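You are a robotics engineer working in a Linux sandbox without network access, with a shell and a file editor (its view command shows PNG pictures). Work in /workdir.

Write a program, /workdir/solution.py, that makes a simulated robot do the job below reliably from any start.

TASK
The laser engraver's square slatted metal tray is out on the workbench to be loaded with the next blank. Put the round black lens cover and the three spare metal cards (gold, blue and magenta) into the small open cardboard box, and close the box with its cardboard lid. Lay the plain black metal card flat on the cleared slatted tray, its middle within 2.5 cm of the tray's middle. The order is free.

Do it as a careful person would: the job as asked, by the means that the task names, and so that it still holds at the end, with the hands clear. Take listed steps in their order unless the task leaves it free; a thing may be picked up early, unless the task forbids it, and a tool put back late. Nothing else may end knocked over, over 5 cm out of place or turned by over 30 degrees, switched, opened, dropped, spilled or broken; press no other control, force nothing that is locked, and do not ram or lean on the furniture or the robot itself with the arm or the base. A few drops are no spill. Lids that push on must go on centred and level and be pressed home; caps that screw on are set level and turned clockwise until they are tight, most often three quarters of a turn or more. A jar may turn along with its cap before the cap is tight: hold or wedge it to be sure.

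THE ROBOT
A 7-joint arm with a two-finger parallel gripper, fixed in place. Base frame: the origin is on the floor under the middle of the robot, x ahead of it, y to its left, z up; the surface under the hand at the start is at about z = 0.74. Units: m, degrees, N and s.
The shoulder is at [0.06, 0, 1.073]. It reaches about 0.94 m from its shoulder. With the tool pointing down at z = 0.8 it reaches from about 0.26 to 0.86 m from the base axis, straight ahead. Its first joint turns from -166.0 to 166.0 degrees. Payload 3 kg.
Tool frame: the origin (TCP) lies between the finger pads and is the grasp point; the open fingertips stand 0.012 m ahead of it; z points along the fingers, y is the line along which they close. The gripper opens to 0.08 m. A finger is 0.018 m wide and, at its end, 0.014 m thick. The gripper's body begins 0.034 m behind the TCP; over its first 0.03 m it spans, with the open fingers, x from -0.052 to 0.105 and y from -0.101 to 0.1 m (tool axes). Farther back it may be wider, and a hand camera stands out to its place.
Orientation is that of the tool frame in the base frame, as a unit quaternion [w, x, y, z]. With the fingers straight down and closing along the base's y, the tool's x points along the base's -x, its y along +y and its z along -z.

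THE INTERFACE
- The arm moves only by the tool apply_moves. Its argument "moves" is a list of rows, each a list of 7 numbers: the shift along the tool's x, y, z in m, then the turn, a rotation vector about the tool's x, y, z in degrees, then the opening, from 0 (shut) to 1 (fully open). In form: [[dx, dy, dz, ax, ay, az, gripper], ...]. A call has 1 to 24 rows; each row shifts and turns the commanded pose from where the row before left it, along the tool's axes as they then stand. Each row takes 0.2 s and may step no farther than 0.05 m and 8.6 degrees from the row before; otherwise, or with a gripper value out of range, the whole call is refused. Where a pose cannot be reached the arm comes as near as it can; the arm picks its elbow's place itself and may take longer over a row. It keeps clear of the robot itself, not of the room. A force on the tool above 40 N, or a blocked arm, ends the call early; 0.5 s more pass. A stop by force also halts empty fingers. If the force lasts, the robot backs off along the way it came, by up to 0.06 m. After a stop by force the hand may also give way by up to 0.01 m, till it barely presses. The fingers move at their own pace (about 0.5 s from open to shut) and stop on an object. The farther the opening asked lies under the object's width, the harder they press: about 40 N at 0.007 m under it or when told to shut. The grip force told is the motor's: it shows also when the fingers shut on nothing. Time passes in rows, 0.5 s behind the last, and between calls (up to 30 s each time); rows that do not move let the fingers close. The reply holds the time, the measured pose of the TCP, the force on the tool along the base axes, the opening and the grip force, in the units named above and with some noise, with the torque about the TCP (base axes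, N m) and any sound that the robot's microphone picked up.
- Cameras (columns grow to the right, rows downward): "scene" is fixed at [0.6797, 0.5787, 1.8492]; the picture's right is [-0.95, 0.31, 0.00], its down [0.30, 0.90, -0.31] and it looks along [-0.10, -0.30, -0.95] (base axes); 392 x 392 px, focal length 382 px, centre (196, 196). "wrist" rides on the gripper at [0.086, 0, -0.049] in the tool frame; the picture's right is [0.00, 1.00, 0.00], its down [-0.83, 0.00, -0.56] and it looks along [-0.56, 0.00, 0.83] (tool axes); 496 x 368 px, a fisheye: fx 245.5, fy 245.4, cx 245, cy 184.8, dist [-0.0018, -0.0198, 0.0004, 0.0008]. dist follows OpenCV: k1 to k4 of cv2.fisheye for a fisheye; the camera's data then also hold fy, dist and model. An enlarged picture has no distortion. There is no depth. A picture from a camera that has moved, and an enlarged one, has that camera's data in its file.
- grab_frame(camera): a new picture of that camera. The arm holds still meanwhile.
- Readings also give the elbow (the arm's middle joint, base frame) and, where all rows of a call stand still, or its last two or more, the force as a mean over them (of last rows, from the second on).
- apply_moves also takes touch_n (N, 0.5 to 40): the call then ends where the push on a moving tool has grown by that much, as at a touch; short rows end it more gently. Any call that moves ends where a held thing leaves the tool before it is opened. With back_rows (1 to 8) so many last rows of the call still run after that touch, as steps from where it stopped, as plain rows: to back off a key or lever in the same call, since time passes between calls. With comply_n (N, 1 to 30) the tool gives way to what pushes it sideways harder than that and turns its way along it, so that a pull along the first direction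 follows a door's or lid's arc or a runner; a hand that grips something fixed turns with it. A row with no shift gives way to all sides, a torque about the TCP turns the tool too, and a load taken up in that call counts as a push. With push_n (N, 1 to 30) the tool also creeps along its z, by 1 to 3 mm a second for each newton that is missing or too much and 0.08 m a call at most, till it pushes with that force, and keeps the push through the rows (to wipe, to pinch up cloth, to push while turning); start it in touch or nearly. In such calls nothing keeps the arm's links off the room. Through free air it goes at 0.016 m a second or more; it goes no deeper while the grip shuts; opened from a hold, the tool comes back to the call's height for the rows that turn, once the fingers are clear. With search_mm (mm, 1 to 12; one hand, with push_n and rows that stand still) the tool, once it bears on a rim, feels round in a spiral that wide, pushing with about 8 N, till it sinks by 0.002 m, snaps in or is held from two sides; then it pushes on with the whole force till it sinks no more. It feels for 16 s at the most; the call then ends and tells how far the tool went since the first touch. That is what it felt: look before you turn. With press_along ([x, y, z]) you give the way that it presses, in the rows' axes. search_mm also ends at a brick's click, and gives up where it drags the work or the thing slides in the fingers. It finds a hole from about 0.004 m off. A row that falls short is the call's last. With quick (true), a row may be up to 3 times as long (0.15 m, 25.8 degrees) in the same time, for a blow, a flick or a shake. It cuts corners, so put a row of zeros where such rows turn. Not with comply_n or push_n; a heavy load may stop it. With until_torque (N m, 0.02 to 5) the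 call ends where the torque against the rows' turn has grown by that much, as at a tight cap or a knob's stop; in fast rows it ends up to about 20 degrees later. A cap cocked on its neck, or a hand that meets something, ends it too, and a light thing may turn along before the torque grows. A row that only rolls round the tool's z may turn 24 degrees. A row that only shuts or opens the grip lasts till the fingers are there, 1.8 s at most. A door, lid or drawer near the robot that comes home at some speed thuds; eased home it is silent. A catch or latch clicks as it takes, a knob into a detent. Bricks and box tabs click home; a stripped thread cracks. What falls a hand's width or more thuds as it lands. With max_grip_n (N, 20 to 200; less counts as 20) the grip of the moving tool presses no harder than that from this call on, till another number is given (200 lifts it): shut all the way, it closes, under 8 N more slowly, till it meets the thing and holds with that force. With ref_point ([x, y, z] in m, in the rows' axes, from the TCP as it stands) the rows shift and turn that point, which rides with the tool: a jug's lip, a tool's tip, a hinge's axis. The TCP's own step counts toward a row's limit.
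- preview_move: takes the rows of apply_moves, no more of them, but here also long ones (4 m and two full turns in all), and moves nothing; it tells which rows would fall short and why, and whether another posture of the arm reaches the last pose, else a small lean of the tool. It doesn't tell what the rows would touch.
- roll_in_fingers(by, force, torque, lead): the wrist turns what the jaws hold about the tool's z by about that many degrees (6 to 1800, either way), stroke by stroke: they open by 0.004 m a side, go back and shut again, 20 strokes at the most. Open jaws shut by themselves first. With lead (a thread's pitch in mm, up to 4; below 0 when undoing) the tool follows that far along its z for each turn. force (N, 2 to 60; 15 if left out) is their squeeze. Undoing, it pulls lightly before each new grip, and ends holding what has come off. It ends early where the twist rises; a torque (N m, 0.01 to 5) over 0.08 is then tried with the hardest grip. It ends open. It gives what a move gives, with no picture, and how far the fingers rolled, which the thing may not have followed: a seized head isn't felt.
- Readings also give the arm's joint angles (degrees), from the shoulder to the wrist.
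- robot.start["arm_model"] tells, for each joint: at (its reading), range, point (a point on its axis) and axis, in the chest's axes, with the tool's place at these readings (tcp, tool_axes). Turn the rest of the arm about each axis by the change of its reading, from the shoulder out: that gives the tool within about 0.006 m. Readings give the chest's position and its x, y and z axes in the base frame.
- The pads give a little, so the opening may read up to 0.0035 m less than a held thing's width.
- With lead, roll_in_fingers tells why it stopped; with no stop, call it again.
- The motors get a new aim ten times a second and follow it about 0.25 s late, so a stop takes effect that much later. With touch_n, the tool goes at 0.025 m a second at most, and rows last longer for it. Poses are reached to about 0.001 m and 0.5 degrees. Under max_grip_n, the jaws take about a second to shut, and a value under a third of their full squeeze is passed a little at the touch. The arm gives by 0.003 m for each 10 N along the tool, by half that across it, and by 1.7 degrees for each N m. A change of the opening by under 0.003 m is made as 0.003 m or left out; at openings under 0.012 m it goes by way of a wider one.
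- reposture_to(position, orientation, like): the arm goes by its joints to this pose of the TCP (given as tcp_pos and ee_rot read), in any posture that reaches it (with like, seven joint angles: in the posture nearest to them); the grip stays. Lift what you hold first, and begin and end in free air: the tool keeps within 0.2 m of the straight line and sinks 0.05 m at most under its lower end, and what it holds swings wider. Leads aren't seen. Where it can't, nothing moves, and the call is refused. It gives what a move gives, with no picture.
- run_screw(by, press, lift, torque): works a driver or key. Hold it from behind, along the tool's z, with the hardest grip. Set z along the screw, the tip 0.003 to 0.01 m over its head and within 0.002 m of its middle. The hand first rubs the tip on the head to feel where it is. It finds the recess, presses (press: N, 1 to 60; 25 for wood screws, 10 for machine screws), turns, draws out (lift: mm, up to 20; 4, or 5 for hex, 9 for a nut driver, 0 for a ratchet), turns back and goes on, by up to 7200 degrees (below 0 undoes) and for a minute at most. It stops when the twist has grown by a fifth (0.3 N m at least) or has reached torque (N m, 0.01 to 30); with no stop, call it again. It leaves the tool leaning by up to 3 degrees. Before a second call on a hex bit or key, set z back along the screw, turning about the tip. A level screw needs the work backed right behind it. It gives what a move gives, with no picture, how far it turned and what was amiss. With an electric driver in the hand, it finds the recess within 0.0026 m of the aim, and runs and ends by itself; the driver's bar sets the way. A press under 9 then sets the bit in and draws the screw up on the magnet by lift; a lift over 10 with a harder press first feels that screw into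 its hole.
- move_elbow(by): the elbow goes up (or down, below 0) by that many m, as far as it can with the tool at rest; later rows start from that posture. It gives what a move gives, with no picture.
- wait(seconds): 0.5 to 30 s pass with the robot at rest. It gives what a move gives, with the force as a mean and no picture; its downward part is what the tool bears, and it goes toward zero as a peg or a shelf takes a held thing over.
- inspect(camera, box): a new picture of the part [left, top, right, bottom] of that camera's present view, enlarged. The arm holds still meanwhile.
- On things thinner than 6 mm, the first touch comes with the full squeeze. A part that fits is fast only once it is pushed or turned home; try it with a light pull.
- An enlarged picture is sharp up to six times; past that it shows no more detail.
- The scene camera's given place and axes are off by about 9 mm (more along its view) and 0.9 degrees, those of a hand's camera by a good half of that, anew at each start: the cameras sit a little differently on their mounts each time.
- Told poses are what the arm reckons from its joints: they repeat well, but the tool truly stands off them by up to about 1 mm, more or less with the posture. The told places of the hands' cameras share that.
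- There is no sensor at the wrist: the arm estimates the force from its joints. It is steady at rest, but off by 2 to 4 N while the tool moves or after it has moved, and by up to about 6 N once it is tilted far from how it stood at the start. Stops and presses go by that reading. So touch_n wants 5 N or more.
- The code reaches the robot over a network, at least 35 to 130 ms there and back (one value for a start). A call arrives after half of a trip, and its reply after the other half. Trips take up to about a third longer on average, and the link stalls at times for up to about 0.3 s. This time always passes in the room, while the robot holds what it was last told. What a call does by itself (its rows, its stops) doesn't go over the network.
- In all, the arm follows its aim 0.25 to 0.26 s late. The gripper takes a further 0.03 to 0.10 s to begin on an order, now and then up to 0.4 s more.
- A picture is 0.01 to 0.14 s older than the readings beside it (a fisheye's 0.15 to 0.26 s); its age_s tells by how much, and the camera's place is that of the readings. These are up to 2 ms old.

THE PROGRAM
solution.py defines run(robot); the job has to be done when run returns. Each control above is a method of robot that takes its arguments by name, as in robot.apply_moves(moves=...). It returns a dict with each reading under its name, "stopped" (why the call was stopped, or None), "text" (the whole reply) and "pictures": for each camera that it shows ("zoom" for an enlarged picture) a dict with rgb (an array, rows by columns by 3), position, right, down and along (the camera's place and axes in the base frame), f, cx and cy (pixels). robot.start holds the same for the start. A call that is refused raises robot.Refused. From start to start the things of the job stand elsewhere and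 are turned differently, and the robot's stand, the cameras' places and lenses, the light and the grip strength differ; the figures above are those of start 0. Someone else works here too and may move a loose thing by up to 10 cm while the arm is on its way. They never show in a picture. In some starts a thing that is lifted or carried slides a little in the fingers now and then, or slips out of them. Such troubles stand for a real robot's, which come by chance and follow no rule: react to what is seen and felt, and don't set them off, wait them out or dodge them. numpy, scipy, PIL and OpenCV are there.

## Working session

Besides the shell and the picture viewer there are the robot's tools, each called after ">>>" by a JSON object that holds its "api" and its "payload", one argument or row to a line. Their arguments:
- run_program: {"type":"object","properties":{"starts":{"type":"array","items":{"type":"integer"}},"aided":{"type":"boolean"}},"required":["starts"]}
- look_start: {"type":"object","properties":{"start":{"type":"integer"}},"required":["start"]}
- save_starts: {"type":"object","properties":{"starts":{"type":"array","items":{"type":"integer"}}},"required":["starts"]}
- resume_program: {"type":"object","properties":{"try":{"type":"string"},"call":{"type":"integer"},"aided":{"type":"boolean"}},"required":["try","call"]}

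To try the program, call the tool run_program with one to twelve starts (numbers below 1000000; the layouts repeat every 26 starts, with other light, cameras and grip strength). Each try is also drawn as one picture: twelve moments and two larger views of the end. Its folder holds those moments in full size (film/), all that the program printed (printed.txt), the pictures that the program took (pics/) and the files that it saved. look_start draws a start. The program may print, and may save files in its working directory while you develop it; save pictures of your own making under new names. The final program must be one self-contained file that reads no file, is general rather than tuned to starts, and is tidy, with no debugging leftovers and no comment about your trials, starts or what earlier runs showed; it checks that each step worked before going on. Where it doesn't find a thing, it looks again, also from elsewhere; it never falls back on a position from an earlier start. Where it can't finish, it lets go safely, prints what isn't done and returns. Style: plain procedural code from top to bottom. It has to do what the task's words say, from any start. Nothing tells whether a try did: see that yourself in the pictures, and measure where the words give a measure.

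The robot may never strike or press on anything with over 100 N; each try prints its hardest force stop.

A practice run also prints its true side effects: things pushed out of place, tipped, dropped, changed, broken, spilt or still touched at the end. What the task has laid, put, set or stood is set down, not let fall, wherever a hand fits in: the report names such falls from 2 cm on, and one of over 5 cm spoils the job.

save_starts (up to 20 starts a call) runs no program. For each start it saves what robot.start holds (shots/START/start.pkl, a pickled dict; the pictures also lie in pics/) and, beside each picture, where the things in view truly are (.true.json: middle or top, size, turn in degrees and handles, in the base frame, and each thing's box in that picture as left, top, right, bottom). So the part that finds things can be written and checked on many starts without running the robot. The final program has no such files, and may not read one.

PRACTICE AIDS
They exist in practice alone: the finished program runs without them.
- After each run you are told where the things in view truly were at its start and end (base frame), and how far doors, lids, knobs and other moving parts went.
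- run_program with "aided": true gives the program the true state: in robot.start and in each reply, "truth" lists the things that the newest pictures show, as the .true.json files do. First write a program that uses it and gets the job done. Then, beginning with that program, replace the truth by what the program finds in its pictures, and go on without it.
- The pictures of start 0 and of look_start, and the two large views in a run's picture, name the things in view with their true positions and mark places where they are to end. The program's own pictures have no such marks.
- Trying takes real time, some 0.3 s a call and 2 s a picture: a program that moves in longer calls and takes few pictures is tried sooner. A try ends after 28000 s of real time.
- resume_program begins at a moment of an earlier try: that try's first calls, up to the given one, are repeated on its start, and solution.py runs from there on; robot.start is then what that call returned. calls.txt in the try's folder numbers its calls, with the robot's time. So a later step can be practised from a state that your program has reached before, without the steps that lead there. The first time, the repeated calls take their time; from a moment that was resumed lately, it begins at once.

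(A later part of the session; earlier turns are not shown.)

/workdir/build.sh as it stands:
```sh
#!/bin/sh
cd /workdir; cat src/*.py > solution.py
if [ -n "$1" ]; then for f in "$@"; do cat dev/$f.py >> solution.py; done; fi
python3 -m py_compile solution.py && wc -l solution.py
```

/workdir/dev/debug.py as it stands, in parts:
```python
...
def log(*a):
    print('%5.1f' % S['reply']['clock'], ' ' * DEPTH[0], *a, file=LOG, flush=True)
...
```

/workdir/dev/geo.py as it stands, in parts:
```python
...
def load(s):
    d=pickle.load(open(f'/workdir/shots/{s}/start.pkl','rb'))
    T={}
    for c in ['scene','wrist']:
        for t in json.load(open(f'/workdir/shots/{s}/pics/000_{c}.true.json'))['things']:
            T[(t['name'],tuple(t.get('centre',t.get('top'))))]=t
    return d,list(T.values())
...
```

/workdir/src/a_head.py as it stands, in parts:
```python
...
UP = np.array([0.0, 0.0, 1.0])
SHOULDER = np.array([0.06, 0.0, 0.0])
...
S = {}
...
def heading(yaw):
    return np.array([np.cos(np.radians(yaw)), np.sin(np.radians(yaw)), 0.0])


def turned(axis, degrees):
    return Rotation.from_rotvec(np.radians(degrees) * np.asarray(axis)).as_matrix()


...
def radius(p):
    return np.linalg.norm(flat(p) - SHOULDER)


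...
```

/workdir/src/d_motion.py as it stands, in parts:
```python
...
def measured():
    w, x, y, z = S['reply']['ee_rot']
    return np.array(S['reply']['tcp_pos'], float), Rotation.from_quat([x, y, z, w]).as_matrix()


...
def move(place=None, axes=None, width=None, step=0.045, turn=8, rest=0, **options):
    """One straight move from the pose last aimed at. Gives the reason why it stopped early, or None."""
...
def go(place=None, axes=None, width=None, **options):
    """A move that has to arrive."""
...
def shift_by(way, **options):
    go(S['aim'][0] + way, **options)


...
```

>>> {"api": "run_program", "payload": {
  "starts": [0,1,2,4,5,7,12,14,16,18,21,22],
  "aided": true
}}

```text
start 0: the program ran to its end; ended at 329 s after 220 calls; force stops 0; side effects: none; picture: runs/023_start0/film.png
truly, at the start (base frame, m): black lens cover middle [0.53, 0.25, 0.759], turned -90.0 degrees; small mailing box middle [0.808, 0.074, 0.757], turned -166.0 degrees; metal card middle [0.452, 0.706, 0.74], turned 173.0 degrees; metal card middle [0.569, 0.099, 0.74], turned -66.0 degrees; metal card middle [0.447, -0.142, 0.74], turned 75.0 degrees; mailing box lid middle [0.596, -0.115, 0.748], turned -64.0 degrees; metal card middle [0.565, 0.522, 0.74], turned -90.0 degrees; slatted laser bed top [0.53, 0.25, 0.755], turned -89.0 degrees; slatted aluminium tray middle [0.53, 0.25, 0.747], turned -90.0 degrees
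truly, at the end (base frame, m): small mailing box middle [0.812, 0.07, 0.757], turned -166.0 degrees; mailing box lid middle [0.812, 0.07, 0.771], turned -76.0 degrees; metal card middle [0.535, 0.249, 0.755], turned -90.0 degrees; slatted laser bed top [0.53, 0.25, 0.755], turned -89.0 degrees; slatted aluminium tray middle [0.53, 0.25, 0.747], turned -90.0 degrees; grey spacer middle [0.738, 0.284, 0.748], turned -90.0 degrees
truly, parts that move: amber laser shield slides from 0 (shut) to 165 (open) mm: 165 at the start, 165 to 165 on the way, 165 at the end; laser stop button slides from 0 (shut) to 5 (open) mm: 0 at the start, 0 to 0 on the way, 0 at the end; material dial turns from -50 (shut) to 50 (open) degrees: -50 at the start, -50 to -50 on the way, -50 at the end
Done.

start 1: the program ran to its end; ended at 384 s after 251 calls; force stops 0; side effects: none; picture: runs/023_start1/film.png
truly, at the start (base frame, m): black lens cover middle [0.375, 0.516, 0.759], turned -45.0 degrees; small mailing box middle [0.608, 0.509, 0.757], turned -45.0 degrees; metal card middle [0.12, 0.627, 0.74], turned 30.0 degrees; metal card middle [0.517, 0.301, 0.74], turned 62.0 degrees; metal card middle [0.672, 0.19, 0.74], turned 33.0 degrees; mailing box lid middle [0.73, 0.357, 0.748], turned -74.0 degrees; metal card middle [0.172, 0.767, 0.74], turned -45.0 degrees; slatted laser bed top [0.375, 0.516, 0.755], turned -44.0 degrees; slatted aluminium tray middle [0.375, 0.516, 0.747], turned -45.0 degrees
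truly, at the end (base frame, m): small mailing box middle [0.621, 0.515, 0.757], turned -45.0 degrees; mailing box lid middle [0.622, 0.516, 0.771], turned -45.0 degrees; metal card middle [0.372, 0.515, 0.755], turned -46.0 degrees; slatted laser bed top [0.375, 0.517, 0.755], turned -44.0 degrees; slatted aluminium tray middle [0.375, 0.517, 0.747], turned -45.0 degrees
truly, parts that move: amber laser shield slides from 0 (shut) to 165 (open) mm: 165 at the start, 165 to 165 on the way, 165 at the end; laser power switch turns from -12 (shut) to 12 (open) degrees: 12 at the start, 12 to 12 on the way, 12 at the end
Done.

start 2: the program ran to its end; ended at 380 s after 248 calls; force stops 1, the hardest at 40 N; side effects: none; picture: runs/023_start2/film.png
truly, at the start (base frame, m): black lens cover middle [0.268, 0.552, 0.759], turned -45.0 degrees; small mailing box middle [0.631, 0.52, 0.757], turned 48.0 degrees; metal card middle [0.004, 0.843, 0.74], turned -122.0 degrees; metal card middle [0.311, 0.403, 0.74], turned -127.0 degrees; metal card middle [0.455, 0.369, 0.74], turned -10.0 degrees; mailing box lid middle [0.556, 0.241, 0.748], turned -72.0 degrees; metal card middle [0.303, 0.688, 0.74], turned -45.0 degrees; slatted laser bed top [0.268, 0.552, 0.755], turned -44.0 degrees; slatted aluminium tray middle [0.268, 0.552, 0.747], turned -45.0 degrees; grey spacer middle [0.391, 0.722, 0.748], turned -45.0 degrees
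truly, at the end (base frame, m): small mailing box middle [0.642, 0.525, 0.757], turned 48.0 degrees; mailing box lid middle [0.643, 0.525, 0.771], turned -42.0 degrees; metal card middle [0.267, 0.547, 0.755], turned -46.0 degrees; slatted laser bed top [0.268, 0.552, 0.755], turned -44.0 degrees; slatted aluminium tray middle [0.268, 0.552, 0.747], turned -45.0 degrees
truly, parts that move: amber laser shield slides from 0 (shut) to 165 (open) mm: 165 at the start, 165 to 165 on the way, 165 at the end; material dial turns from -50 (shut) to 50 (open) degrees: -50 at the start, -50 to -50 on the way, -50 at the end
Done.

start 4: the program ran to its end; ended at 308 s after 213 calls; force stops 0; side effects: none; picture: runs/023_start4/film.png
truly, at the start (base frame, m): black lens cover middle [0.63, 0.15, 0.759], turned -90.0 degrees; small mailing box middle [0.849, -0.058, 0.757], turned 167.0 degrees; metal card middle [0.74, 0.465, 0.74], turned -167.0 degrees; metal card middle [0.62, 0.033, 0.74], turned -102.0 degrees; metal card middle [0.652, -0.134, 0.74], turned -95.0 degrees; mailing box lid middle [0.71, -0.28, 0.748], turned -33.0 degrees; metal card middle [0.594, 0.369, 0.74], turned -90.0 degrees; slatted laser bed top [0.63, 0.15, 0.755], turned -89.0 degrees; slatted aluminium tray middle [0.63, 0.15, 0.747], turned -90.0 degrees
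truly, at the end (base frame, m): small mailing box middle [0.852, -0.064, 0.757], turned 168.0 degrees; mailing box lid middle [0.852, -0.064, 0.771], turned -12.0 degrees; metal card middle [0.627, 0.144, 0.755], turned -90.0 degrees; slatted laser bed top [0.63, 0.15, 0.755], turned -89.0 degrees; slatted aluminium tray middle [0.63, 0.15, 0.747], turned -90.0 degrees
truly, parts that move: amber laser shield slides from 0 (shut) to 165 (open) mm: 165 at the start, 165 to 165 on the way, 165 at the end; laser stop button slides from 0 (shut) to 5 (open) mm: 0 at the start, 0 to 0 on the way, 0 at the end; material dial turns from -50 (shut) to 50 (open) degrees: -50 at the start, -50 to -50 on the way, -50 at the end
Done.

start 5: the program ran to its end; ended at 335 s after 215 calls; force stops 1, the hardest at 40 N; side effects: none; picture: runs/023_start5/film.png
truly, at the start (base frame, m): black lens cover middle [0.63, 0.15, 0.759], turned -90.0 degrees; small mailing box middle [0.809, -0.109, 0.757], turned 137.0 degrees; metal card middle [0.721, 0.557, 0.74], turned 33.0 degrees; metal card middle [0.556, 0.008, 0.74], turned -68.0 degrees; metal card middle [0.602, -0.102, 0.74], turned -163.0 degrees; mailing box lid middle [0.595, -0.242, 0.748], turned -96.0 degrees; metal card middle [0.543, 0.344, 0.74], turned -90.0 degrees; slatted laser bed top [0.63, 0.15, 0.755], turned -89.0 degrees; slatted aluminium tray middle [0.63, 0.15, 0.747], turned -90.0 degrees
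truly, at the end (base frame, m): black lens cover middle [0.805, -0.11, 0.75], turned -148.0 degrees; small mailing box middle [0.806, -0.112, 0.757], turned 137.0 degrees; metal card middle [0.807, -0.11, 0.746], turned -133.0 degrees; mailing box lid middle [0.552, -0.183, 0.748], turned -75.0 degrees; metal card middle [0.625, 0.145, 0.755], turned -90.0 degrees; slatted laser bed top [0.63, 0.15, 0.755], turned -89.0 degrees; slatted aluminium tray middle [0.63, 0.15, 0.747], turned -90.0 degrees
truly, parts that move: amber laser shield slides from 0 (shut) to 165 (open) mm: 165 at the start, 165 to 165 on the way, 165 at the end
Trying again: the arm cannot reach a pose
Trying again: the arm cannot reach a pose
Trying again: the arm cannot reach a pose
Not done: the box is not closed

start 7: the program ran to its end; ended at 406 s after 271 calls; force stops 0; side effects: none; picture: runs/023_start7/film.png
truly, at the start (base frame, m): black lens cover middle [0.587, -0.304, 0.759], turned -135.0 degrees; small mailing box middle [0.576, -0.579, 0.757], turned -67.0 degrees; metal card middle [0.929, -0.017, 0.74], turned 112.0 degrees; metal card middle [0.426, -0.412, 0.74], turned -167.0 degrees; metal card middle [0.252, -0.614, 0.74], turned 170.0 degrees; mailing box lid middle [0.385, -0.704, 0.748], turned -113.0 degrees; metal card middle [0.807, -0.19, 0.74], turned -135.0 degrees; slatted laser bed top [0.587, -0.304, 0.755], turned -134.0 degrees; slatted aluminium tray middle [0.587, -0.304, 0.747], turned -135.0 degrees
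truly, at the end (base frame, m): small mailing box middle [0.588, -0.573, 0.757], turned -67.0 degrees; mailing box lid middle [0.589, -0.573, 0.771], turned -67.0 degrees; metal card middle [0.587, -0.3, 0.755], turned -136.0 degrees; slatted laser bed top [0.587, -0.304, 0.755], turned -134.0 degrees; slatted aluminium tray middle [0.587, -0.304, 0.747], turned -135.0 degrees
truly, parts that move: amber laser shield slides from 0 (shut) to 165 (open) mm: 165 at the start, 165 to 165 on the way, 165 at the end; laser stop button slides from 0 (shut) to 5 (open) mm: 0 at the start, 0 to 0 on the way, 0 at the end
Done.

start 12: the program ran to its end; ended at 474 s after 322 calls; force stops 1, the hardest at 40 N; side effects: none; picture: runs/023_start12/film.png
truly, at the start (base frame, m): black lens cover middle [0.63, 0.15, 0.759], turned -90.0 degrees; small mailing box middle [0.866, -0.083, 0.757], turned 83.0 degrees; metal card middle [0.552, 0.633, 0.74], turned 119.0 degrees; metal card middle [0.708, 0.029, 0.74], turned 122.0 degrees; metal card middle [0.59, -0.266, 0.74], turned -73.0 degrees; mailing box lid middle [0.633, -0.123, 0.748], turned 89.0 degrees; metal card middle [0.676, 0.349, 0.74], turned -90.0 degrees; slatted laser bed top [0.63, 0.15, 0.755], turned -89.0 degrees; slatted aluminium tray middle [0.63, 0.15, 0.747], turned -90.0 degrees
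truly, at the end (base frame, m): small mailing box middle [0.855, -0.086, 0.757], turned 84.0 degrees; mailing box lid middle [0.855, -0.086, 0.771], turned 84.0 degrees; metal card middle [0.626, 0.151, 0.755], turned -90.0 degrees; slatted laser bed top [0.63, 0.151, 0.755], turned -89.0 degrees; slatted aluminium tray middle [0.63, 0.151, 0.747], turned -90.0 degrees
truly, parts that move: amber laser shield slides from 0 (shut) to 165 (open) mm: 165 at the start, 165 to 165 on the way, 165 at the end; material dial turns from -50 (shut) to 50 (open) degrees: -50 at the start, -50 to -50 on the way, -50 at the end; laser stop button slides from 0 (shut) to 5 (open) mm: 0 at the start, 0 to 0 on the way, 0 at the end
Trying again: the arm stopped in row 3: the held thing left the tool; the commanded pose is now the measured one
Trying again: the arm stopped in row 3: the held thing left the tool; the commanded pose is now the measured one
Trying again: the arm stopped in row 8: the held thing left the tool; the commanded pose is now the measured one
Trying again: the arm stopped in row 6: the held thing left the tool; the commanded pose is now the measured one
Done.

start 14: the program ran to its end; ended at 392 s after 255 calls; force stops 0; side effects: none; picture: runs/023_start14/film.png
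truly, at the start (base frame, m): black lens cover middle [0.339, 0.552, 0.759], turned -45.0 degrees; small mailing box middle [0.63, 0.557, 0.757], turned 24.0 degrees; metal card middle [0.038, 0.851, 0.74], turned 101.0 degrees; metal card middle [0.468, 0.413, 0.74], turned 42.0 degrees; metal card middle [0.54, 0.28, 0.74], turned 121.0 degrees; mailing box lid middle [0.715, 0.279, 0.748], turned -49.0 degrees; metal card middle [0.203, 0.704, 0.74], turned -45.0 degrees; slatted laser bed top [0.339, 0.552, 0.755], turned -44.0 degrees; slatted aluminium tray middle [0.339, 0.552, 0.747], turned -45.0 degrees
truly, at the end (base frame, m): small mailing box middle [0.624, 0.564, 0.757], turned 24.0 degrees; mailing box lid middle [0.624, 0.565, 0.771], turned 24.0 degrees; metal card middle [0.338, 0.547, 0.755], turned -46.0 degrees; slatted laser bed top [0.339, 0.552, 0.755], turned -44.0 degrees; slatted aluminium tray middle [0.339, 0.552, 0.747], turned -45.0 degrees
truly, parts that move: amber laser shield slides from 0 (shut) to 165 (open) mm: 165 at the start, 165 to 165 on the way, 165 at the end; laser stop button slides from 0 (shut) to 5 (open) mm: 0 at the start, 0 to 0 on the way, 0 at the end; material dial turns from -50 (shut) to 50 (open) degrees: -50 at the start, -50 to -50 on the way, -50 at the end
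Done.

start 16: the program ran to its end; ended at 458 s after 301 calls; force stops 0; side effects: none; picture: runs/023_start16/film.png
truly, at the start (base frame, m): black lens cover middle [0.375, 0.587, 0.759], turned -45.0 degrees; small mailing box middle [0.679, 0.58, 0.757], turned -68.0 degrees; metal card middle [0.131, 0.706, 0.74], turned 25.0 degrees; metal card middle [0.475, 0.385, 0.74], turned 121.0 degrees; metal card middle [0.569, 0.335, 0.74], turned -40.0 degrees; mailing box lid middle [0.742, 0.389, 0.748], turned -45.0 degrees; metal card middle [0.295, 0.83, 0.74], turned -45.0 degrees; slatted laser bed top [0.375, 0.587, 0.755], turned -44.0 degrees
truly, at the end (base frame, m): small mailing box middle [0.67, 0.587, 0.757], turned -68.0 degrees; mailing box lid middle [0.671, 0.588, 0.771], turned 22.0 degrees; metal card middle [0.371, 0.584, 0.755], turned -44.0 degrees; slatted laser bed top [0.374, 0.588, 0.755], turned -44.0 degrees; slatted aluminium tray middle [0.374, 0.588, 0.747], turned -45.0 degrees
truly, parts that move: amber laser shield slides from 0 (shut) to 165 (open) mm: 165 at the start, 165 to 165 on the way, 165 at the end
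Trying again: the arm stopped in row 6: the held thing left the tool; the commanded pose is now the measured one
Done.

start 18: the program ran to its end; ended at 432 s after 302 calls; force stops 0; side effects: none; picture: runs/023_start18/film.png
truly, at the start (base frame, m): black lens cover middle [0.304, 0.516, 0.759], turned -45.0 degrees; small mailing box middle [0.641, 0.561, 0.757], turned 114.0 degrees; metal card middle [0.234, 0.757, 0.74], turned 19.0 degrees; metal card middle [0.545, 0.407, 0.74], turned -44.0 degrees; metal card middle [0.419, 0.456, 0.74], turned -151.0 degrees; mailing box lid middle [0.67, 0.245, 0.748], turned -128.0 degrees; metal card middle [0.066, 0.654, 0.74], turned -45.0 degrees; slatted laser bed top [0.304, 0.516, 0.755], turned -44.0 degrees
truly, at the end (base frame, m): small mailing box middle [0.62, 0.566, 0.757], turned 113.0 degrees; mailing box lid middle [0.619, 0.569, 0.777], turned -67.0 degrees; metal card middle [0.302, 0.514, 0.755], turned -46.0 degrees; slatted laser bed top [0.304, 0.517, 0.755], turned -44.0 degrees; slatted aluminium tray middle [0.304, 0.517, 0.747], turned -45.0 degrees
truly, parts that move: amber laser shield slides from 0 (shut) to 165 (open) mm: 165 at the start, 165 to 165 on the way, 165 at the end; laser stop button slides from 0 (shut) to 5 (open) mm: 0 at the start, 0 to 0 on the way, 0 at the end; material dial turns from -50 (shut) to 50 (open) degrees: -50 at the start, -50 to -50 on the way, -50 at the end
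Trying again: the lid does not drop onto the box
Trying again: the arm cannot reach a pose
Trying again: the arm cannot reach a pose
Not done: the box is not closed

start 21: the program ran to its end; ended at 333 s after 229 calls; force stops 0; side effects: none; picture: runs/023_start21/film.png
truly, at the start (base frame, m): black lens cover middle [0.339, 0.339, 0.759], turned -45.0 degrees; small mailing box middle [0.646, 0.346, 0.757], turned 157.0 degrees; metal card middle [0.152, 0.716, 0.74], turned 169.0 degrees; metal card middle [0.439, 0.192, 0.74], turned -16.0 degrees; metal card middle [0.502, 0.106, 0.74], turned -45.0 degrees; mailing box lid middle [0.629, 0.055, 0.748], turned -163.0 degrees; metal card middle [0.157, 0.382, 0.74], turned -45.0 degrees; slatted laser bed top [0.339, 0.339, 0.755], turned -44.0 degrees; slatted aluminium tray middle [0.339, 0.339, 0.747], turned -45.0 degrees; grey spacer middle [0.462, 0.51, 0.748], turned -45.0 degrees; grey spacer middle [0.504, 0.552, 0.748], turned -45.0 degrees; engraved slate coaster middle [0.233, 0.819, 0.743], turned -34.0 degrees; bubble wrap sleeve middle [0.235, 0.823, 0.74], its own corners [[0.143, 0.81, 0.74], [0.242, 0.73, 0.74], [0.327, 0.837, 0.74], [0.228, 0.917, 0.74]], 100% lying open
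truly, at the end (base frame, m): small mailing box middle [0.646, 0.358, 0.757], turned 157.0 degrees; mailing box lid middle [0.647, 0.359, 0.771], turned 157.0 degrees; metal card middle [0.335, 0.338, 0.755], turned -46.0 degrees; slatted laser bed top [0.34, 0.34, 0.755], turned -44.0 degrees; slatted aluminium tray middle [0.34, 0.34, 0.747], turned -45.0 degrees; grey spacer middle [0.462, 0.51, 0.748], turned -45.0 degrees; grey spacer middle [0.504, 0.552, 0.748], turned -45.0 degrees
truly, parts that move: amber laser shield slides from 0 (shut) to 165 (open) mm: 165 at the start, 165 to 165 on the way, 165 at the end; laser stop button slides from 0 (shut) to 5 (open) mm: 0 at the start, 0 to 0 on the way, 0 at the end
Done.

start 22: the program ran to its end; ended at 305 s after 202 calls; force stops 0; side effects: none; picture: runs/023_start22/film.png
truly, at the start (base frame, m): black lens cover middle [0.304, 0.516, 0.759], turned -45.0 degrees; small mailing box middle [0.561, 0.512, 0.757], turned -150.0 degrees; metal card middle [0.18, 0.785, 0.74], turned 146.0 degrees; metal card middle [0.395, 0.405, 0.74], turned -72.0 degrees; metal card middle [0.474, 0.367, 0.74], turned -30.0 degrees; mailing box lid middle [0.601, 0.228, 0.748], turned 103.0 degrees; metal card middle [0.187, 0.596, 0.74], turned -45.0 degrees; slatted laser bed top [0.304, 0.516, 0.755], turned -44.0 degrees
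truly, at the end (base frame, m): small mailing box middle [0.575, 0.514, 0.757], turned -150.0 degrees; mailing box lid middle [0.576, 0.515, 0.771], turned 120.0 degrees; metal card middle [0.306, 0.512, 0.755], turned -46.0 degrees; slatted laser bed top [0.304, 0.516, 0.755], turned -44.0 degrees; slatted aluminium tray middle [0.304, 0.516, 0.747], turned -45.0 degrees
truly, parts that move: amber laser shield slides from 0 (shut) to 165 (open) mm: 165 at the start, 165 to 165 on the way, 165 at the end
Done.
```

```bash
cd /workdir && f(){ sed -n '/close_box/,$p' runs/$1/log.txt | grep -v "spot\|plan_lid.* 0\]" | cut -c1-150; }; f 023_start5 | head -40; echo; f 023_start18 | head -60; echo; grep -h "STOP\|grip\| pick" runs/023_start12/log.txt runs/023_start16/log.txt | cut -c1-140
```

```text
214.6  close_box []
217.3   fit_standing [box [V] (808,-109,0) 46] -> [(806,-112,0) 47.03 0.9931]
217.3   ERR box (0,-0) 0.0
219.8   fit_standing [lid [V] (594,-242,0) 84] -> [(595,-242,0) 84.17 1]
219.8   ERR lid (0,0) 0.2
222.6   front_edge [[V] R (500,-242,0)] -> [0.1773 0.499]
222.6   plan_lid [84.17 (806,-112,0) -42.97 3] -> [12.17 1 -10.57 47.03]
222.6   plan_push [(595,-242,0) 84.17 15.17 1 (595,-242,0) (-3,1000,0)] -> [174.2 (551,-244,0) 16.72]
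222.6   shove [(667,-249,0) 174.2 0.745 (622,-230,0) 16.72]
231.4    feel_down [0.745] -> 0.7455
239.6   fit_standing [lid [V] (550,-248,0) 10] -> [(552,-249,0) 9.493 1]
239.6   ERR lid (-0,1) -0.5
239.6   plan_lid [9.493 (806,-112,0) -42.97 3] -> [12.49 1 -10.57 47.03]
239.6   plan_push [(552,-249,0) 9.493 15.49 1 (595,-242,0) (-3,1000,0)] -> [9.493 (567,-246,0) 6]
239.6   shove [(481,-261,0) 9.493 0.745 (498,-265,0) 6]
247.9    feel_down [0.745] -> 0.7453
255.3   fit_standing [lid [V] (566,-243,0) 16] -> [(567,-243,0) 15.02 1]
255.3   ERR lid (-1,1) 0.0
255.3   plan_lid [15.02 (806,-112,0) -42.97 3] -> [15.02 1 -10.57 47.03]
255.3   plan_push [(567,-243,0) 15.02 15.02 1 (595,-242,0) (-3,1000,0)] -> [105 (551,-182,0) 3.553e-15]
255.3   shove [(586,-312,0) 105 0.745 (570,-252,0) 3.553e-15]
264.2    feel_down [0.745] -> 0.7453
273.3   fit_standing [lid [V] (550,-182,0) 14] -> [(552,-182,0) 14.85 0.993]
273.3   ERR lid (-0,1) -0.2
273.3   plan_lid [14.85 (806,-112,0) -42.97 3] -> [14.85 1 -10.57 47.03]
273.3   TRUE before pinch_lid [([0.806, -0.112, 0.757], 137.0, 0), ([0.552, -0.183, 0.748], -75.0, 0)]
273.3   pinch_lid [(552,-182,0) 14.85 1 -10.57]
284.4   pinch_lid RAISED Trouble('the arm cannot reach a pose')
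284.4  close_box RAISED Trouble('the arm cannot reach a pose')
284.4  free_hand []
286.4  close_box []
290.4   fit_standing [box [V] (808,-109,0) 44] -> [(807,-112,0) 46.92 0.9931]
290.4   ERR box (1,-0) -0.1
292.9   fit_standing [lid [V] (550,-182,0) 16] -> [(552,-182,0) 14.98 0.993]
292.9   ERR lid (0,1) -0.0
295.6   front_edge [[V] R (500,-183,0)] -> [-0.07268 0.5]
295.6   plan_lid [14.98 (807,-112,0) -43.08 3] -> [14.98 1 -10.47 46.92]
295.6   TRUE before pinch_lid [([0.806, -0.112, 0.757], 137.0, 0), ([0.552, -0.183, 0.748], -75.0, 0)]
295.6   pinch_lid [(552,-182,0) 14.98 1 -10.47]
306.4   pinch_lid RAISED Trouble('the arm cannot reach a pose')

228.7  close_box []
231.4   fit_standing [box [V] (622,553,0) 22] -> [(629,553,0) 23.37 1]
231.4   ERR box (-0,-2) -0.6
234.1   fit_standing [lid [V] (669,241,0) 52] -> [(670,243,0) 51.56 1]
234.1   ERR lid (0,-2) -0.4
236.8   front_edge [[V] R (531,105,0)] -> [44.96 0.449]
236.8   plan_lid [51.56 (629,553,0) 23.37 3] -> [70.56 1 -24.16 113.4]
236.8   plan_push [(670,243,0) 51.56 73.56 1 (670,243,0) (-707,708,0)] -> None
236.8   drag [(670,243,0) 0.756 (-79,-44,0)]
243.9    feel_down [0.752] -> 0.7557
253.5   fit_standing [lid [V] (625,217,0) 52] -> [(629,220,0) 51.83 1]
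255.0   fit_standing [lid [V] (628,219,0) 52] -> [(629,221,0) 51.79 1]
255.0   ERR lid (0,-1) -0.2
257.5   front_edge [[V] R (522,113,0)] -> [44.96 0.449]
257.5   plan_lid [51.79 (629,553,0) 23.37 3] -> [70.79 1 -24.16 113.4]
257.5   plan_push [(629,221,0) 51.79 73.79 1 (629,221,0) (-707,708,0)] -> [141.8 (564,254,0) 22]
257.5   shove [(685,176,0) 141.8 0.745 (633,234,0) 22]
265.5    feel_down [0.745] -> 0.746
274.8   fit_standing [lid [V] (558,244,0) 74] -> [(560,243,0) 73.19 1]
274.8   ERR lid (0,-2) -0.8
274.8   plan_lid [73.19 (629,553,0) 23.37 3] -> [73.19 1 -24.16 113.4]
274.8   plan_push [(560,243,0) 73.19 73.19 1 (629,221,0) (-707,708,0)] -> [253.2 (541,178,0) 1.421e-14]
274.8   shove [(581,312,0) 253.2 0.745 (561,247,0) 1.421e-14]
283.3    feel_down [0.745] -> 0.7453
292.6   fit_standing [lid [V] (538,177,0) 72] -> [(540,176,0) 72.89 1]
292.6   ERR lid (-0,-2) -0.1
292.6   plan_lid [72.89 (629,553,0) 23.37 3] -> [72.89 1 -24.16 113.4]
292.6   TRUE before pinch_lid [([0.629, 0.555, 0.757], 114.0, 0), ([0.54, 0.178, 0.748], -107.0, 0)]
292.6   pinch_lid [(540,176,0) 72.89 1 -24.16]
308.1    grip 0.0153 20.4
308.1   TRUE after pinch_lid [([0.629, 0.555, 0.757], 114.0, 0), ([0.541, 0.178, 0.748], -107.0, 0)]
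308.1   hook_lid [(540,176,0) 72.89 1 (629,553,0) 113.4]
316.5    fit_standing [box [V] (629,553,0) 113.4] -> [(627,552,0) 113.1 0.9655]
326.4    TRUE before release_lid [([0.625, 0.546, 0.757], 114.0, 0), ([0.621, 0.556, 0.803], -66.0, 27)]
326.4    release_lid [113.1]
335.2    TRUE after release_lid [([0.625, 0.546, 0.757], 114.0, 0), ([0.621, 0.555, 0.777], -66.0, 5)]
335.2   TRUE before draw_lid [([0.625, 0.546, 0.757], 114.0, 0), ([0.621, 0.555, 0.777], -66.0, 5)]
335.2   draw_lid [(626,544,0) 113.1]
347.5   TRUE after draw_lid [([0.623, 0.552, 0.757], 113.0, 0), ([0.622, 0.554, 0.777], -67.0, 5)]
353.7    feel_down [0.771 9] -> 0.7863
354.6   lid_height [(624,550,0) 9] -> 0.0073
354.6   TRUE before draw_lid [([0.624, 0.552, 0.757], 113.0, 0), ([0.623, 0.554, 0.777], -67.0, 5)]
354.6   draw_lid [(624,550,0) 113.1]
369.5   TRUE after draw_lid [([0.621, 0.56, 0.757], 113.0, 0), ([0.62, 0.562, 0.777], -67.0, 5)]
375.8    feel_down [0.771 9] -> 0.7863
376.7   lid_height [(621,557,0) 9] -> 0.0073
376.7   TRUE before draw_lid [([0.621, 0.56, 0.757], 113.0, 0), ([0.621, 0.562, 0.777], -67.0, 5)]
376.7   draw_lid [(621,557,0) 113.1]
389.4   TRUE after draw_lid [([0.619, 0.566, 0.757], 113.0, 0), ([0.618, 0.568, 0.777], -67.0, 5)]
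395.4    feel_down [0.771 9] -> 0.7867
396.3   lid_height [(618,563,0) 9] -> 0.0077
396.3  close_box RAISED Trouble('the lid does not drop onto the box')
396.3  free_hand []
397.5  close_box []
399.1   fit_standing [box [V] (686,595,0) 18] -> [(685,597,0) 23.89 0.4796]
400.5   confirm FAILED box (626,544,0)
400.5   survey []
412.0   fit_standing [box [V] (612,560,0) 22] -> [(625,569,0) 23.32 0.5797]
413.5   confirm FAILED box (591,557,0)
416.1   fit_standing [box [V] (928,323,0) 44] -> [(946,334,0) 44.43 0.6613]

 38.5   pick [magenta card]
 50.4    grip 0.0531 15.3
 68.7   pick [blue card]
 81.1    grip 0.0531 14.8
 83.5   STOP stopped in row 3: the held thing left the tool; the commanded pose is now the measured one (600,-202,795)
 87.2   pick [blue card]
126.0    grip 0.0531 12.8
144.6   pick [gold card]
176.1    grip 0.0531 12.9
177.1   STOP stopped in row 3: the held thing left the tool; the commanded pose is now the measured one (585,551,795)
182.6   pick [gold card]
196.2    grip 0.0531 15.1
199.5   STOP stopped in row 8: the held thing left the tool; the commanded pose is now the measured one (595,375,796)
204.2   pick [gold card]
216.8    grip 0.0513 0.2
229.8    STOP stopped in row 1: the force on the tool passed its limit at 40 N (the readings are from after the stop); the commanded pose is
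229.8    grip 0.0574 0.1
255.4    grip 0.0531 13.1
263.0   STOP stopped in row 6: the held thing left the tool; the commanded pose is now the measured one (742,-79,797)
265.9   pick [gold card]
277.4    grip 0.0539 18.6
294.6   pick [cover]
306.1    grip 0.0658 22.3
327.5   pick [black card]
345.1    grip 0.0508 0.0
365.2    grip 0.0531 12.6
421.5    grip 0.0151 33.1
 46.0   pick [magenta card]
 57.9    grip 0.0532 16.7
 77.4   pick [blue card]
 89.1    grip 0.0532 16.3
108.2   pick [gold card]
135.8    grip 0.0532 15.7
138.6   STOP stopped in row 6: the held thing left the tool; the commanded pose is now the measured one (265,621,796)
142.8   pick [gold card]
155.9    grip 0.0532 16.5
176.5   pick [cover]
188.1    grip 0.0658 24.7
208.0   pick [black card]
249.9    grip 0.0532 15.4
369.6    grip 0.0148 43.0
```

```bash
cd /workdir && cat > dev/sum.py <<'E'
import sys,glob,re,ast,numpy as np
for d in sorted(glob.glob('runs/%s_start*'%sys.argv[1]),key=lambda d:int(d.split('start')[1])):
    L=open(d+'/log.txt').read().split('\n'); out=[]; yaw=None
    for l in L:
        m=re.search(r'pinch_lid \[\S+ (\S+) (\S+) (\S+)\]',l)
        if m and 'TRUE' not in l: out.append('c%s sk%.0f'%(m[2],float(m[3]))); 
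        m=re.search(r' release_lid \[([-\d.]+)\]',l)
        if m: yaw=float(m[1])
    for l in L:
        m=re.search(r'TRUE (before release_lid|after release_lid|after draw_lid) (.*)',l)
        if m and yaw is not None:
            T=ast.literal_eval(m[2])
            if len(T)==2:
                b,li=T; dd=(np.array(li[0])-b[0])*1000; c,s=np.cos(np.radians(yaw)),np.sin(np.radians(yaw))
                out.append('%s f%.0f l%.0f z%.0f y%d t%d'%({'before release_lid':'|held','after release_lid':'|rel','after draw_lid':'|draw'}[m[1]],dd[0]*c+dd[1]*s,dd[1]*c-dd[0]*s,li[0][2]*1000,(li[1]-b[1]+45)%90-45,li[2]))
    print(d.split('start')[1],*out,'H',[l.split('-> ')[1] for l in L if 'lid_height' in l and '->' in l],'shoves',sum(' shove [' in l for l in L),'drags',sum(' drag [' in l for l in L),'misses',sum(bool(re.search(r'grip \S+ [0-2]\.\d$',l)) for l in L))
E
python3 dev/sum.py 023; grep -h "STOP.*force" runs/023_start*/log.txt | cut -c1-60,150-
```

```text
0 c-1 sk20 |held f9 l1 z802 y0 t27 |rel f11 l-1 z776 y0 t6 |draw f0 l0 z771 y0 t0 H ['-0.0013'] shoves 1 drags 2 misses 1
1 c-1 sk33 |held f11 l1 z803 y0 t27 |rel f10 l-0 z776 y0 t5 |draw f2 l-1 z777 y0 t5 |draw f1 l1 z771 y0 t0 H ['0.0073', '0.0003'] shoves 1 drags 3 misses 1
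2 c-1 sk29 |held f10 l1 z801 y0 t27 |rel f9 l0 z776 y-1 t5 |draw f1 l-0 z777 y0 t5 |draw f1 l1 z771 y0 t0 H ['0.0064', '-0.0005'] shoves 1 drags 2 misses 2
4 c-1 sk43 |held f10 l0 z804 y0 t27 |rel f10 l0 z776 y0 t5 |draw f1 l0 z771 y0 t0 H ['0.0003'] shoves 1 drags 2 misses 0
5 c1 sk-11 c1 sk-10 c1 sk-10 H [] shoves 3 drags 1 misses 0
7 c1 sk-26 |held f10 l0 z803 y0 t27 |rel f10 l0 z776 y1 t5 |draw f2 l0 z777 y-1 t5 |draw f0 l1 z771 y0 t0 H ['0.0069', '-0.0001'] shoves 3 drags 3 misses 1
12 c-1 sk29 |held f10 l1 z803 y0 t27 |rel f9 l0 z777 y0 t5 |draw f1 l0 z771 y0 t0 H ['0.0001'] shoves 2 drags 3 misses 3
14 c1 sk-25 |held f9 l-1 z803 y0 t26 |rel f15 l1 z779 y-2 t6 |draw f2 l0 z777 y0 t5 |draw f1 l-1 z771 y0 t0 H ['0.0076', '0.0001'] shoves 2 drags 2 misses 1
16 c1 sk-23 |held f9 l-1 z804 y0 t27 |rel f13 l0 z776 y-1 t6 |draw f4 l-1 z777 y0 t5 |draw f1 l-0 z771 y0 t0 H ['0.0082', '0.0004'] shoves 5 drags 3 misses 0
18 c1 sk-24 |held f11 l-0 z803 y0 t27 |rel f10 l0 z777 y0 t5 |draw f2 l0 z777 y0 t5 |draw f2 l0 z777 y0 t5 |draw f2 l0 z777 y0 t5 H ['0.0073', '0.0073', '0.0077'] shoves 5 drags 3 misses 0
21 c1 sk-5 |held f10 l-0 z803 y0 t27 |rel f12 l1 z776 y-1 t6 |draw f1 l0 z777 y0 t5 |draw f1 l-1 z771 y0 t0 H ['0.007', '-0.0003'] shoves 2 drags 1 misses 0
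22 c-1 sk46 |held f10 l1 z802 y0 t27 |rel f9 l0 z777 y0 t5 |draw f2 l-0 z777 y0 t5 |draw f1 l-0 z771 y0 t0 H ['0.0062', '-0.0009'] shoves 1 drags 0 misses 0
229.8    STOP stopped in row 1: the force on the tool passedmeasured one (594,408,752)
 90.5    STOP stopped in row 1: the force on the tool passedmeasured one (458,368,753)
 37.5     STOP stopped in row 7: the force on the tool passe measured one (557,7,752)
```

```bash
cd /workdir && cat dev/kin.py; python3 - <<'E'
import pickle
d=pickle.load(open('shots/0/start.pkl','rb')); 
for j in d['arm_model']['joints'] if 'joints' in d['arm_model'] else d['arm_model'].items(): print(j)
E
tail -20 runs/023_start5/calls.txt; ls runs/023_start5/film
```

```text
import numpy as np, pickle
from scipy.spatial.transform import Rotation as Rot
from geo import load
np.set_printoptions(precision=3, suppress=True, linewidth=160)
d,_=load(0); M=d['arm_model']; CH=np.array(d['chest position'])
AT=np.radians(M['at']); LIM=np.radians(M['range']); PT=np.array(M['point'])+CH; AX=np.array(M['axis']); AX/=np.linalg.norm(AX,axis=1)[:,None]
KK=[np.array([[0,-a[2],a[1]],[a[2],0,-a[0]],[-a[1],a[0],0]]) for a in AX]
def fk(q):
    R=np.eye(3); t=np.zeros(3); pts=[]; ax=[]
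    for i in range(7):
        pts.append(R@PT[i]+t); ax.append(R@AX[i])
        a=q[i]-AT[i]; Q=np.eye(3)+np.sin(a)*KK[i]+(1-np.cos(a))*KK[i]@KK[i]
        t=t+R@(PT[i]-Q@PT[i]); R=R@Q
    return R@(np.array(M['tcp'])+CH)+t, R@np.array(M['tool_axes']).T, np.array(pts), np.array(ax)
def ik(p,R,q,n=80,center=0.0):
    q=q.copy(); mid=LIM.mean(1); half=(LIM[:,1]-LIM[:,0])/2
    for it in range(n):
        pp,RR,pts,ax=fk(q)
        e=np.r_[p-pp,0.3*Rot.from_matrix(R@RR.T).as_rotvec()]
        J=np.vstack([np.cross(ax,pp-pts).T,0.3*ax.T])
        Ji=J.T@np.linalg.inv(J@J.T+1e-4*np.eye(6))
        dq=Ji@e
        if it<n-10 and center:
            u=(q-mid)/half
            dq+=(np.eye(7)-Ji@J)@(-center*u**7/half)
        elif np.abs(e).max()<1e-4: break
        dq*=min(1,0.4/np.abs(dq).max())
        q=np.clip(q+dq,LIM[:,0],LIM[:,1])
    return q,np.abs(e).max()
def side(az,pitch,sgn):
    a,t=np.radians([az,pitch])
    z=np.array([np.cos(a)*np.cos(t),np.sin(a)*np.cos(t),-np.sin(t)])
    x=sgn*np.array([-np.sin(a),np.cos(a),0])
    return np.c_[x,np.cross(z,x),z]
def sols(p,R,N=24,seed=0):
    rng=np.random.default_rng(seed); out=[]
    for k in range(N):
        q0=rng.uniform(LIM[:,0],LIM[:,1]); q0[0]=np.arctan2(p[1],p[0])+rng.normal()*.5; q0[1]=rng.uniform(-.6,1.2); q0[2]=rng.normal()*.6; q0[3]=rng.uniform(1,2.8)
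        q,e=ik(np.array(p),R,q0,center=0.5)
        if e<1e-3 and not any(np.abs(q-o).max()<.5 for o in out): out.append(q)
    return sorted(out,key=lambda q:-margin(q))
def margin(q): return np.degrees(min((q-LIM[:,0]).min(),(LIM[:,1]-q).min()))
if __name__=='__main__':
    for name,p,az,pit in [('pinch',(.38,-.2,.748),0,0),('pinch',(.48,-.25,.748),0,0),('pinch',(.33,-.42,.748),0,0),('pinch',(.53,-.22,.748),0,0),('pinch',(.38,-.18,.748),25,0),('pinch',(.48,-.25,.748),25,0),('pinch',(.48,-.1,.748),-30,0),
        ('place',(.75,-.08,.79),0,27),('place',(.77,-.12,.79),40,27),('place',(.77,-.03,.79),-40,27),('place',(.82,-.04,.79),-23,27),('place',(.64,-.24,.79),22,27)]:
        for sg in (1,-1):
            print(name,p,az,pit,'cam','left' if sg>0 else 'right')
            for q in sols(p,side(az,pit,sg))[:3]:
                pts=fk(q)[2]
                print('    ',np.degrees(q).round().astype(int),'m %.0f'%margin(q),'elbow',pts[3],'wrist',pts[5])
('at', [3.48, -26.47, 0.32, 148.71, 0.18, 57.79, 3.68])
('range', [[-164.0, 164.0], [-99.0, 99.0], [-164.0, 164.0], [6.0, 174.0], [-164.0, 164.0], [-33.0, 179.0], [-209.0, 119.0]])
('point', [[0.06, 0.0, 0.0], [0.06, 0.0, 0.0], [-0.0806, -0.0085, 0.2829], [-0.0069, -0.0036, 0.3196], [0.3611, 0.0203, 0.1846], [0.3611, 0.0203, 0.1846], [0.4489, 0.0259, 0.0775]])
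('axis', [[0.0, 0.0, 1.0], [-0.0607, 0.9982, 0.0], [-0.445, -0.0271, 0.8951], [-0.0657, 0.9978, -0.0025], [0.8441, 0.0542, -0.5334], [-0.064, 0.998, 0.0002], [-0.0005, 0.0002, -1.0]])
('slides', [False, False, False, False, False, False, False])
('tcp', [0.4488, 0.026, -0.0225])
('tool_axes', [[-1.0, 0.0002, 0.0005], [0.0002, 1.0, 0.0002], [-0.0005, 0.0002, -1.0]])
196 295.8 s grab_frame
197 299.7 s reposture_to
198 300.9 s apply_moves
199 305.6 s apply_moves
200 306.4 s apply_moves
201 308.4 s apply_moves
202 312.4 s apply_moves
203 312.4 s grab_frame
204 314.9 s apply_moves
205 315.0 s grab_frame
206 317.6 s apply_moves
207 317.6 s grab_frame
208 317.8 s grab_frame
209 321.7 s reposture_to
210 322.9 s apply_moves
211 327.6 s apply_moves
212 328.4 s apply_moves
213 330.4 s apply_moves
214 333.9 s apply_moves
215 335.1 s apply_moves
00_0s.png
01_22s.png
02_39s.png
03_64s.png
04_86s.png
05_117s.png
06_140s.png
07_175s.png
08_220s.png
09_273s.png
10_296s.png
11_335s.png
```

```bash
cd /workdir && cat > dev/x1.py <<'E'

def _run(robot):
    S.update(robot=robot, reply=robot.start, width=0.045, mount=np.zeros(6), seen={}, stowed=set(), pulled=np.zeros(3))
    S['aim'] = measured()
    for b, off, r0 in ((-25, 15, .43), (-25, 25, .43), (-25, 40, .42), (-30, 55, .40), (-30, 70, .40), (-35, 85, .4)):
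        axes = turned(UP, b + off) @ np.array([[0, 0, 1], [1, 0, 0], [0, 1, 0.0]])
        before = SHOULDER + heading(b) * r0 + UP * .748
        try:
            S['reply'] = robot.reposture_to(position=(before + UP * 0.18).tolist(), orientation=np.roll(Rotation.from_matrix(axes).as_quat(), 1).tolist(), like=[float(b - 25), 30, 0, 130, 110, 80, -90])
        except robot.Refused as e:
            print(b, off, 'refused', e); continue
        S['aim'] = before + UP * .18, axes
        q0 = S['reply']['joint angles']
        try:
            go(before + UP * .11, step=.03); go(before, step=.01, touch_n=10)
            for k in range(8): shift_by(-heading(b) * .02, touch_n=10)
        except Trouble as e:
            p = measured()[0]
            print(off, e, 'r %.3f z %.3f W %.3f' % (radius(p), p[2], radius(p - axes[:, 2] * .21)), np.round(q0), np.round(S['reply']['joint angles']), [l for l in S['reply']['text'].split('\n') if ':' not in l[:20] or 'short' in l or 'reach' in l][:2])
        else: print(off, 'ok', radius(measured()[0]), np.round(S['reply']['joint angles']))
        S['aim'] = measured(); move(before + UP * .18, axes, step=.02)
E
./build.sh debug x1
```

```text
1015 solution.py
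```

>>> {"api": "run_program", "payload": {
  "starts": [5],
  "aided": true
}}

```text
start 5: the program ran to its end; ended at 113 s after 64 calls; force stops 0; side effects: none; picture: runs/024_start5/film.png
truly, at the start (base frame, m): black lens cover middle [0.63, 0.15, 0.759], turned -90.0 degrees; small mailing box middle [0.809, -0.109, 0.757], turned 137.0 degrees; metal card middle [0.721, 0.557, 0.74], turned 33.0 degrees; metal card middle [0.556, 0.008, 0.74], turned -68.0 degrees; metal card middle [0.602, -0.102, 0.74], turned -163.0 degrees; mailing box lid middle [0.595, -0.242, 0.748], turned -96.0 degrees; metal card middle [0.543, 0.344, 0.74], turned -90.0 degrees; slatted laser bed top [0.63, 0.15, 0.755], turned -89.0 degrees; slatted aluminium tray middle [0.63, 0.15, 0.747], turned -90.0 degrees
truly, at the end (base frame, m): black lens cover middle [0.63, 0.15, 0.759], turned -90.0 degrees; small mailing box middle [0.809, -0.109, 0.757], turned 137.0 degrees; metal card middle [0.721, 0.557, 0.74], turned 33.0 degrees; metal card middle [0.556, 0.008, 0.74], turned -68.0 degrees; metal card middle [0.602, -0.102, 0.74], turned -163.0 degrees; mailing box lid middle [0.595, -0.242, 0.748], turned -96.0 degrees; metal card middle [0.543, 0.344, 0.74], turned -90.0 degrees; slatted laser bed top [0.63, 0.15, 0.755], turned -89.0 degrees
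15 the arm cannot reach a pose r 0.422 z 0.748 W 0.226 [-46.   3.   9. 169. 153.  82. -87.] [ -48.   48.    3.  152.  143.  104. -104.] ["out of reach, approached as far as the arm can: row 1 (row 1: the arm would meet the robot's body; short by 0.012 m and 0.0 degrees)", "joints allow a turn about the tool's z of: [80.0, -120.0]"]
25 the arm cannot reach a pose r 0.398 z 0.748 W 0.226 [-50.   5.   6. 166. 136.  83. -84.] [ -51.   48.   -0.  151.  128.  102. -105.] ["out of reach, approached as far as the arm can: row 1 (row 1: the arm would meet the robot's body; short by 0.007 m and 0.0 degrees)", "joints allow a turn about the tool's z of: [230.0, -110.0]"]
40 the arm cannot reach a pose r 0.304 z 0.748 W 0.197 [-52.   8.   1. 161. 114.  85. -80.] [ -56.   50.   -9.  153.  100.  101. -110.] ["out of reach, approached as far as the arm can: row 1 (row 1: the arm would meet the robot's body; short by 0.024 m and 0.0 degrees)", "joints allow a turn about the tool's z of: [230.0, -100.0]"]
55 the arm cannot reach a pose r 0.250 z 0.748 W 0.215 [-59.  10.  -2. 156.  94.  89. -76.] [ -66.   49.  -10.  151.   80.   95. -110.] ["out of reach, approached as far as the arm can: row 1 (row 1: the arm would meet the robot's body; short by 0.01 m and 0.0 degrees)", "joints allow a turn about the tool's z of: [10.0, -60.0]"]
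70 the arm cannot reach a pose r 0.263 z 0.748 W 0.274 [-34.  18. -26. 147.  83. 100. -74.] [ -42.   53.  -24.  144.   78.  106. -107.] ["out of reach, approached as far as the arm can: row 1 (row 1: the arm would meet the robot's body; short by 0.023 m and 0.0 degrees)", "joints allow a turn about the tool's z of: [40.0, -80.0]"]
85 the arm cannot reach a pose r 0.264 z 0.748 W 0.322 [-33.  25. -32. 137.  73. 109. -74.] [ -40.   54.  -27.  137.   70.  108. -104.] ["out of reach, approached as far as the arm can: row 1 (row 1: the arm would meet the robot's body; short by 0.024 m and 0.0 degrees)", "joints allow a turn about the tool's z of: [230.0, 0.0]"]
```

```bash
cd /workdir && for s in 0 1 2 7 12 14; do echo "== $s"; grep "plan_grasp\|grip\|feel_down \[0.736\|STOP\|drag \[" runs/023_start$s/log.txt | cut -c1-120 | grep -B3 -A3 "grip [0-9.]* [0-2]\.[0-9]$" ; done
```

```text
== 0
 30.1    plan_grasp [magenta card (569,99,0) 24 V] -> [(0,0,0) (569,99,0) 24]
 37.5    feel_down [0.736] -> 0.7404
 39.1    grip 0.0511 0.1
 44.6    plan_grasp [magenta card (514,126,0) 20 V] -> [(0,0,0) (514,126,0) 20]
 52.0    feel_down [0.736] -> 0.7397
 53.3    grip 0.0534 11.0
== 1
113.0    drag [(120,628,0) 0.741 (23,19,0)]
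126.7    plan_grasp [gold card (140,646,0) 120 V] -> [(0,0,0) (140,646,0) 120]
134.8    feel_down [0.736] -> 0.7403
136.4    grip 0.0512 0.0
140.8    plan_grasp [gold card (138,646,0) 120 V] -> [(0,0,0) (138,646,0) 120]
149.1    feel_down [0.736] -> 0.7403
151.3    grip 0.0532 12.2
== 2
 42.4    grip 0.0535 9.8
 67.0    plan_grasp [blue card (453,368,0) 80 V] -> [(0,0,0) (453,368,0) 80]
 74.8    feel_down [0.736] -> 0.7401
 76.4    grip 0.0515 0.3
 80.7    plan_grasp [blue card (456,368,0) 80 V] -> [(0,0,0) (456,368,0) 80]
 88.9    feel_down [0.736] -> 0.7398
 90.5    STOP stopped in row 1: the force on the tool passed its limit at 40 N (the readings are from after the stop); t
 90.5    grip 0.0412 0.1
 94.8    plan_grasp [blue card (462,367,0) 80 V] -> [(-22,-20,0) (440,347,0) 80]
 94.8    drag [(462,367,0) 0.741 (-22,-20,0)]
108.2    plan_grasp [blue card (442,350,0) 80 V] -> [(0,0,0) (442,350,0) 80]
== 7
 75.5    plan_grasp [blue card (266,-551,0) 78 V] -> [(0,0,0) (268,-539,0) -102]
 83.4    feel_down [0.736] -> 0.7401
 84.3    STOP stopped in row 2: the held thing left the tool; the commanded pose is now the measured one (268,-540,753)
 84.3    grip 0.0494 0.4
 88.8    plan_grasp [blue card (270,-553,0) 76 V] -> [(0,0,0) (273,-541,0) -104]
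 96.9    feel_down [0.736] -> 0.7401
 99.3    grip 0.0531 15.9
== 12
199.5   STOP stopped in row 8: the held thing left the tool; the commanded pose is now the measured one (595,375,796)
207.8    plan_grasp [gold card (592,413,0) 24 V] -> [(0,0,0) (592,413,0) 24]
215.2    feel_down [0.736] -> 0.74
216.8    grip 0.0513 0.2
220.6    plan_grasp [gold card (593,408,0) 24 V] -> [(0,0,0) (593,408,0) 24]
228.1    feel_down [0.736] -> 0.7398
229.8    STOP stopped in row 1: the force on the tool passed its limit at 40 N (the readings are from after the stop); t
229.8    grip 0.0574 0.1
233.5    plan_grasp [gold card (593,408,0) 24 V] -> [(-24,-18,0) (569,390,0) 24]
233.5    drag [(593,408,0) 0.741 (-24,-18,0)]
246.4    plan_grasp [gold card (575,394,0) 24 V] -> [(0,0,0) (575,394,0) 24]
--
306.1    grip 0.0658 22.3
334.1    plan_grasp [black card (676,348,0) 0 V] -> [(0,0,0) (676,348,0) 0]
343.5    feel_down [0.736] -> 0.7396
345.1    grip 0.0508 0.0
353.4    plan_grasp [black card (677,347,0) 0 V] -> [(0,0,0) (677,347,0) 0]
362.9    feel_down [0.736] -> 0.7398
365.2    grip 0.0531 12.6
== 14
163.9    grip 0.066 15.9
191.5    plan_grasp [black card (204,702,0) 44 V] -> [(0,0,0) (204,702,0) 44]
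201.1    feel_down [0.736] -> 0.7399
202.7    grip 0.051 0.4
211.8    plan_grasp [black card (201,705,0) 44 V] -> [(0,0,0) (201,705,0) 44]
221.7    feel_down [0.736] -> 0.7401
224.1    grip 0.0535 9.7
```

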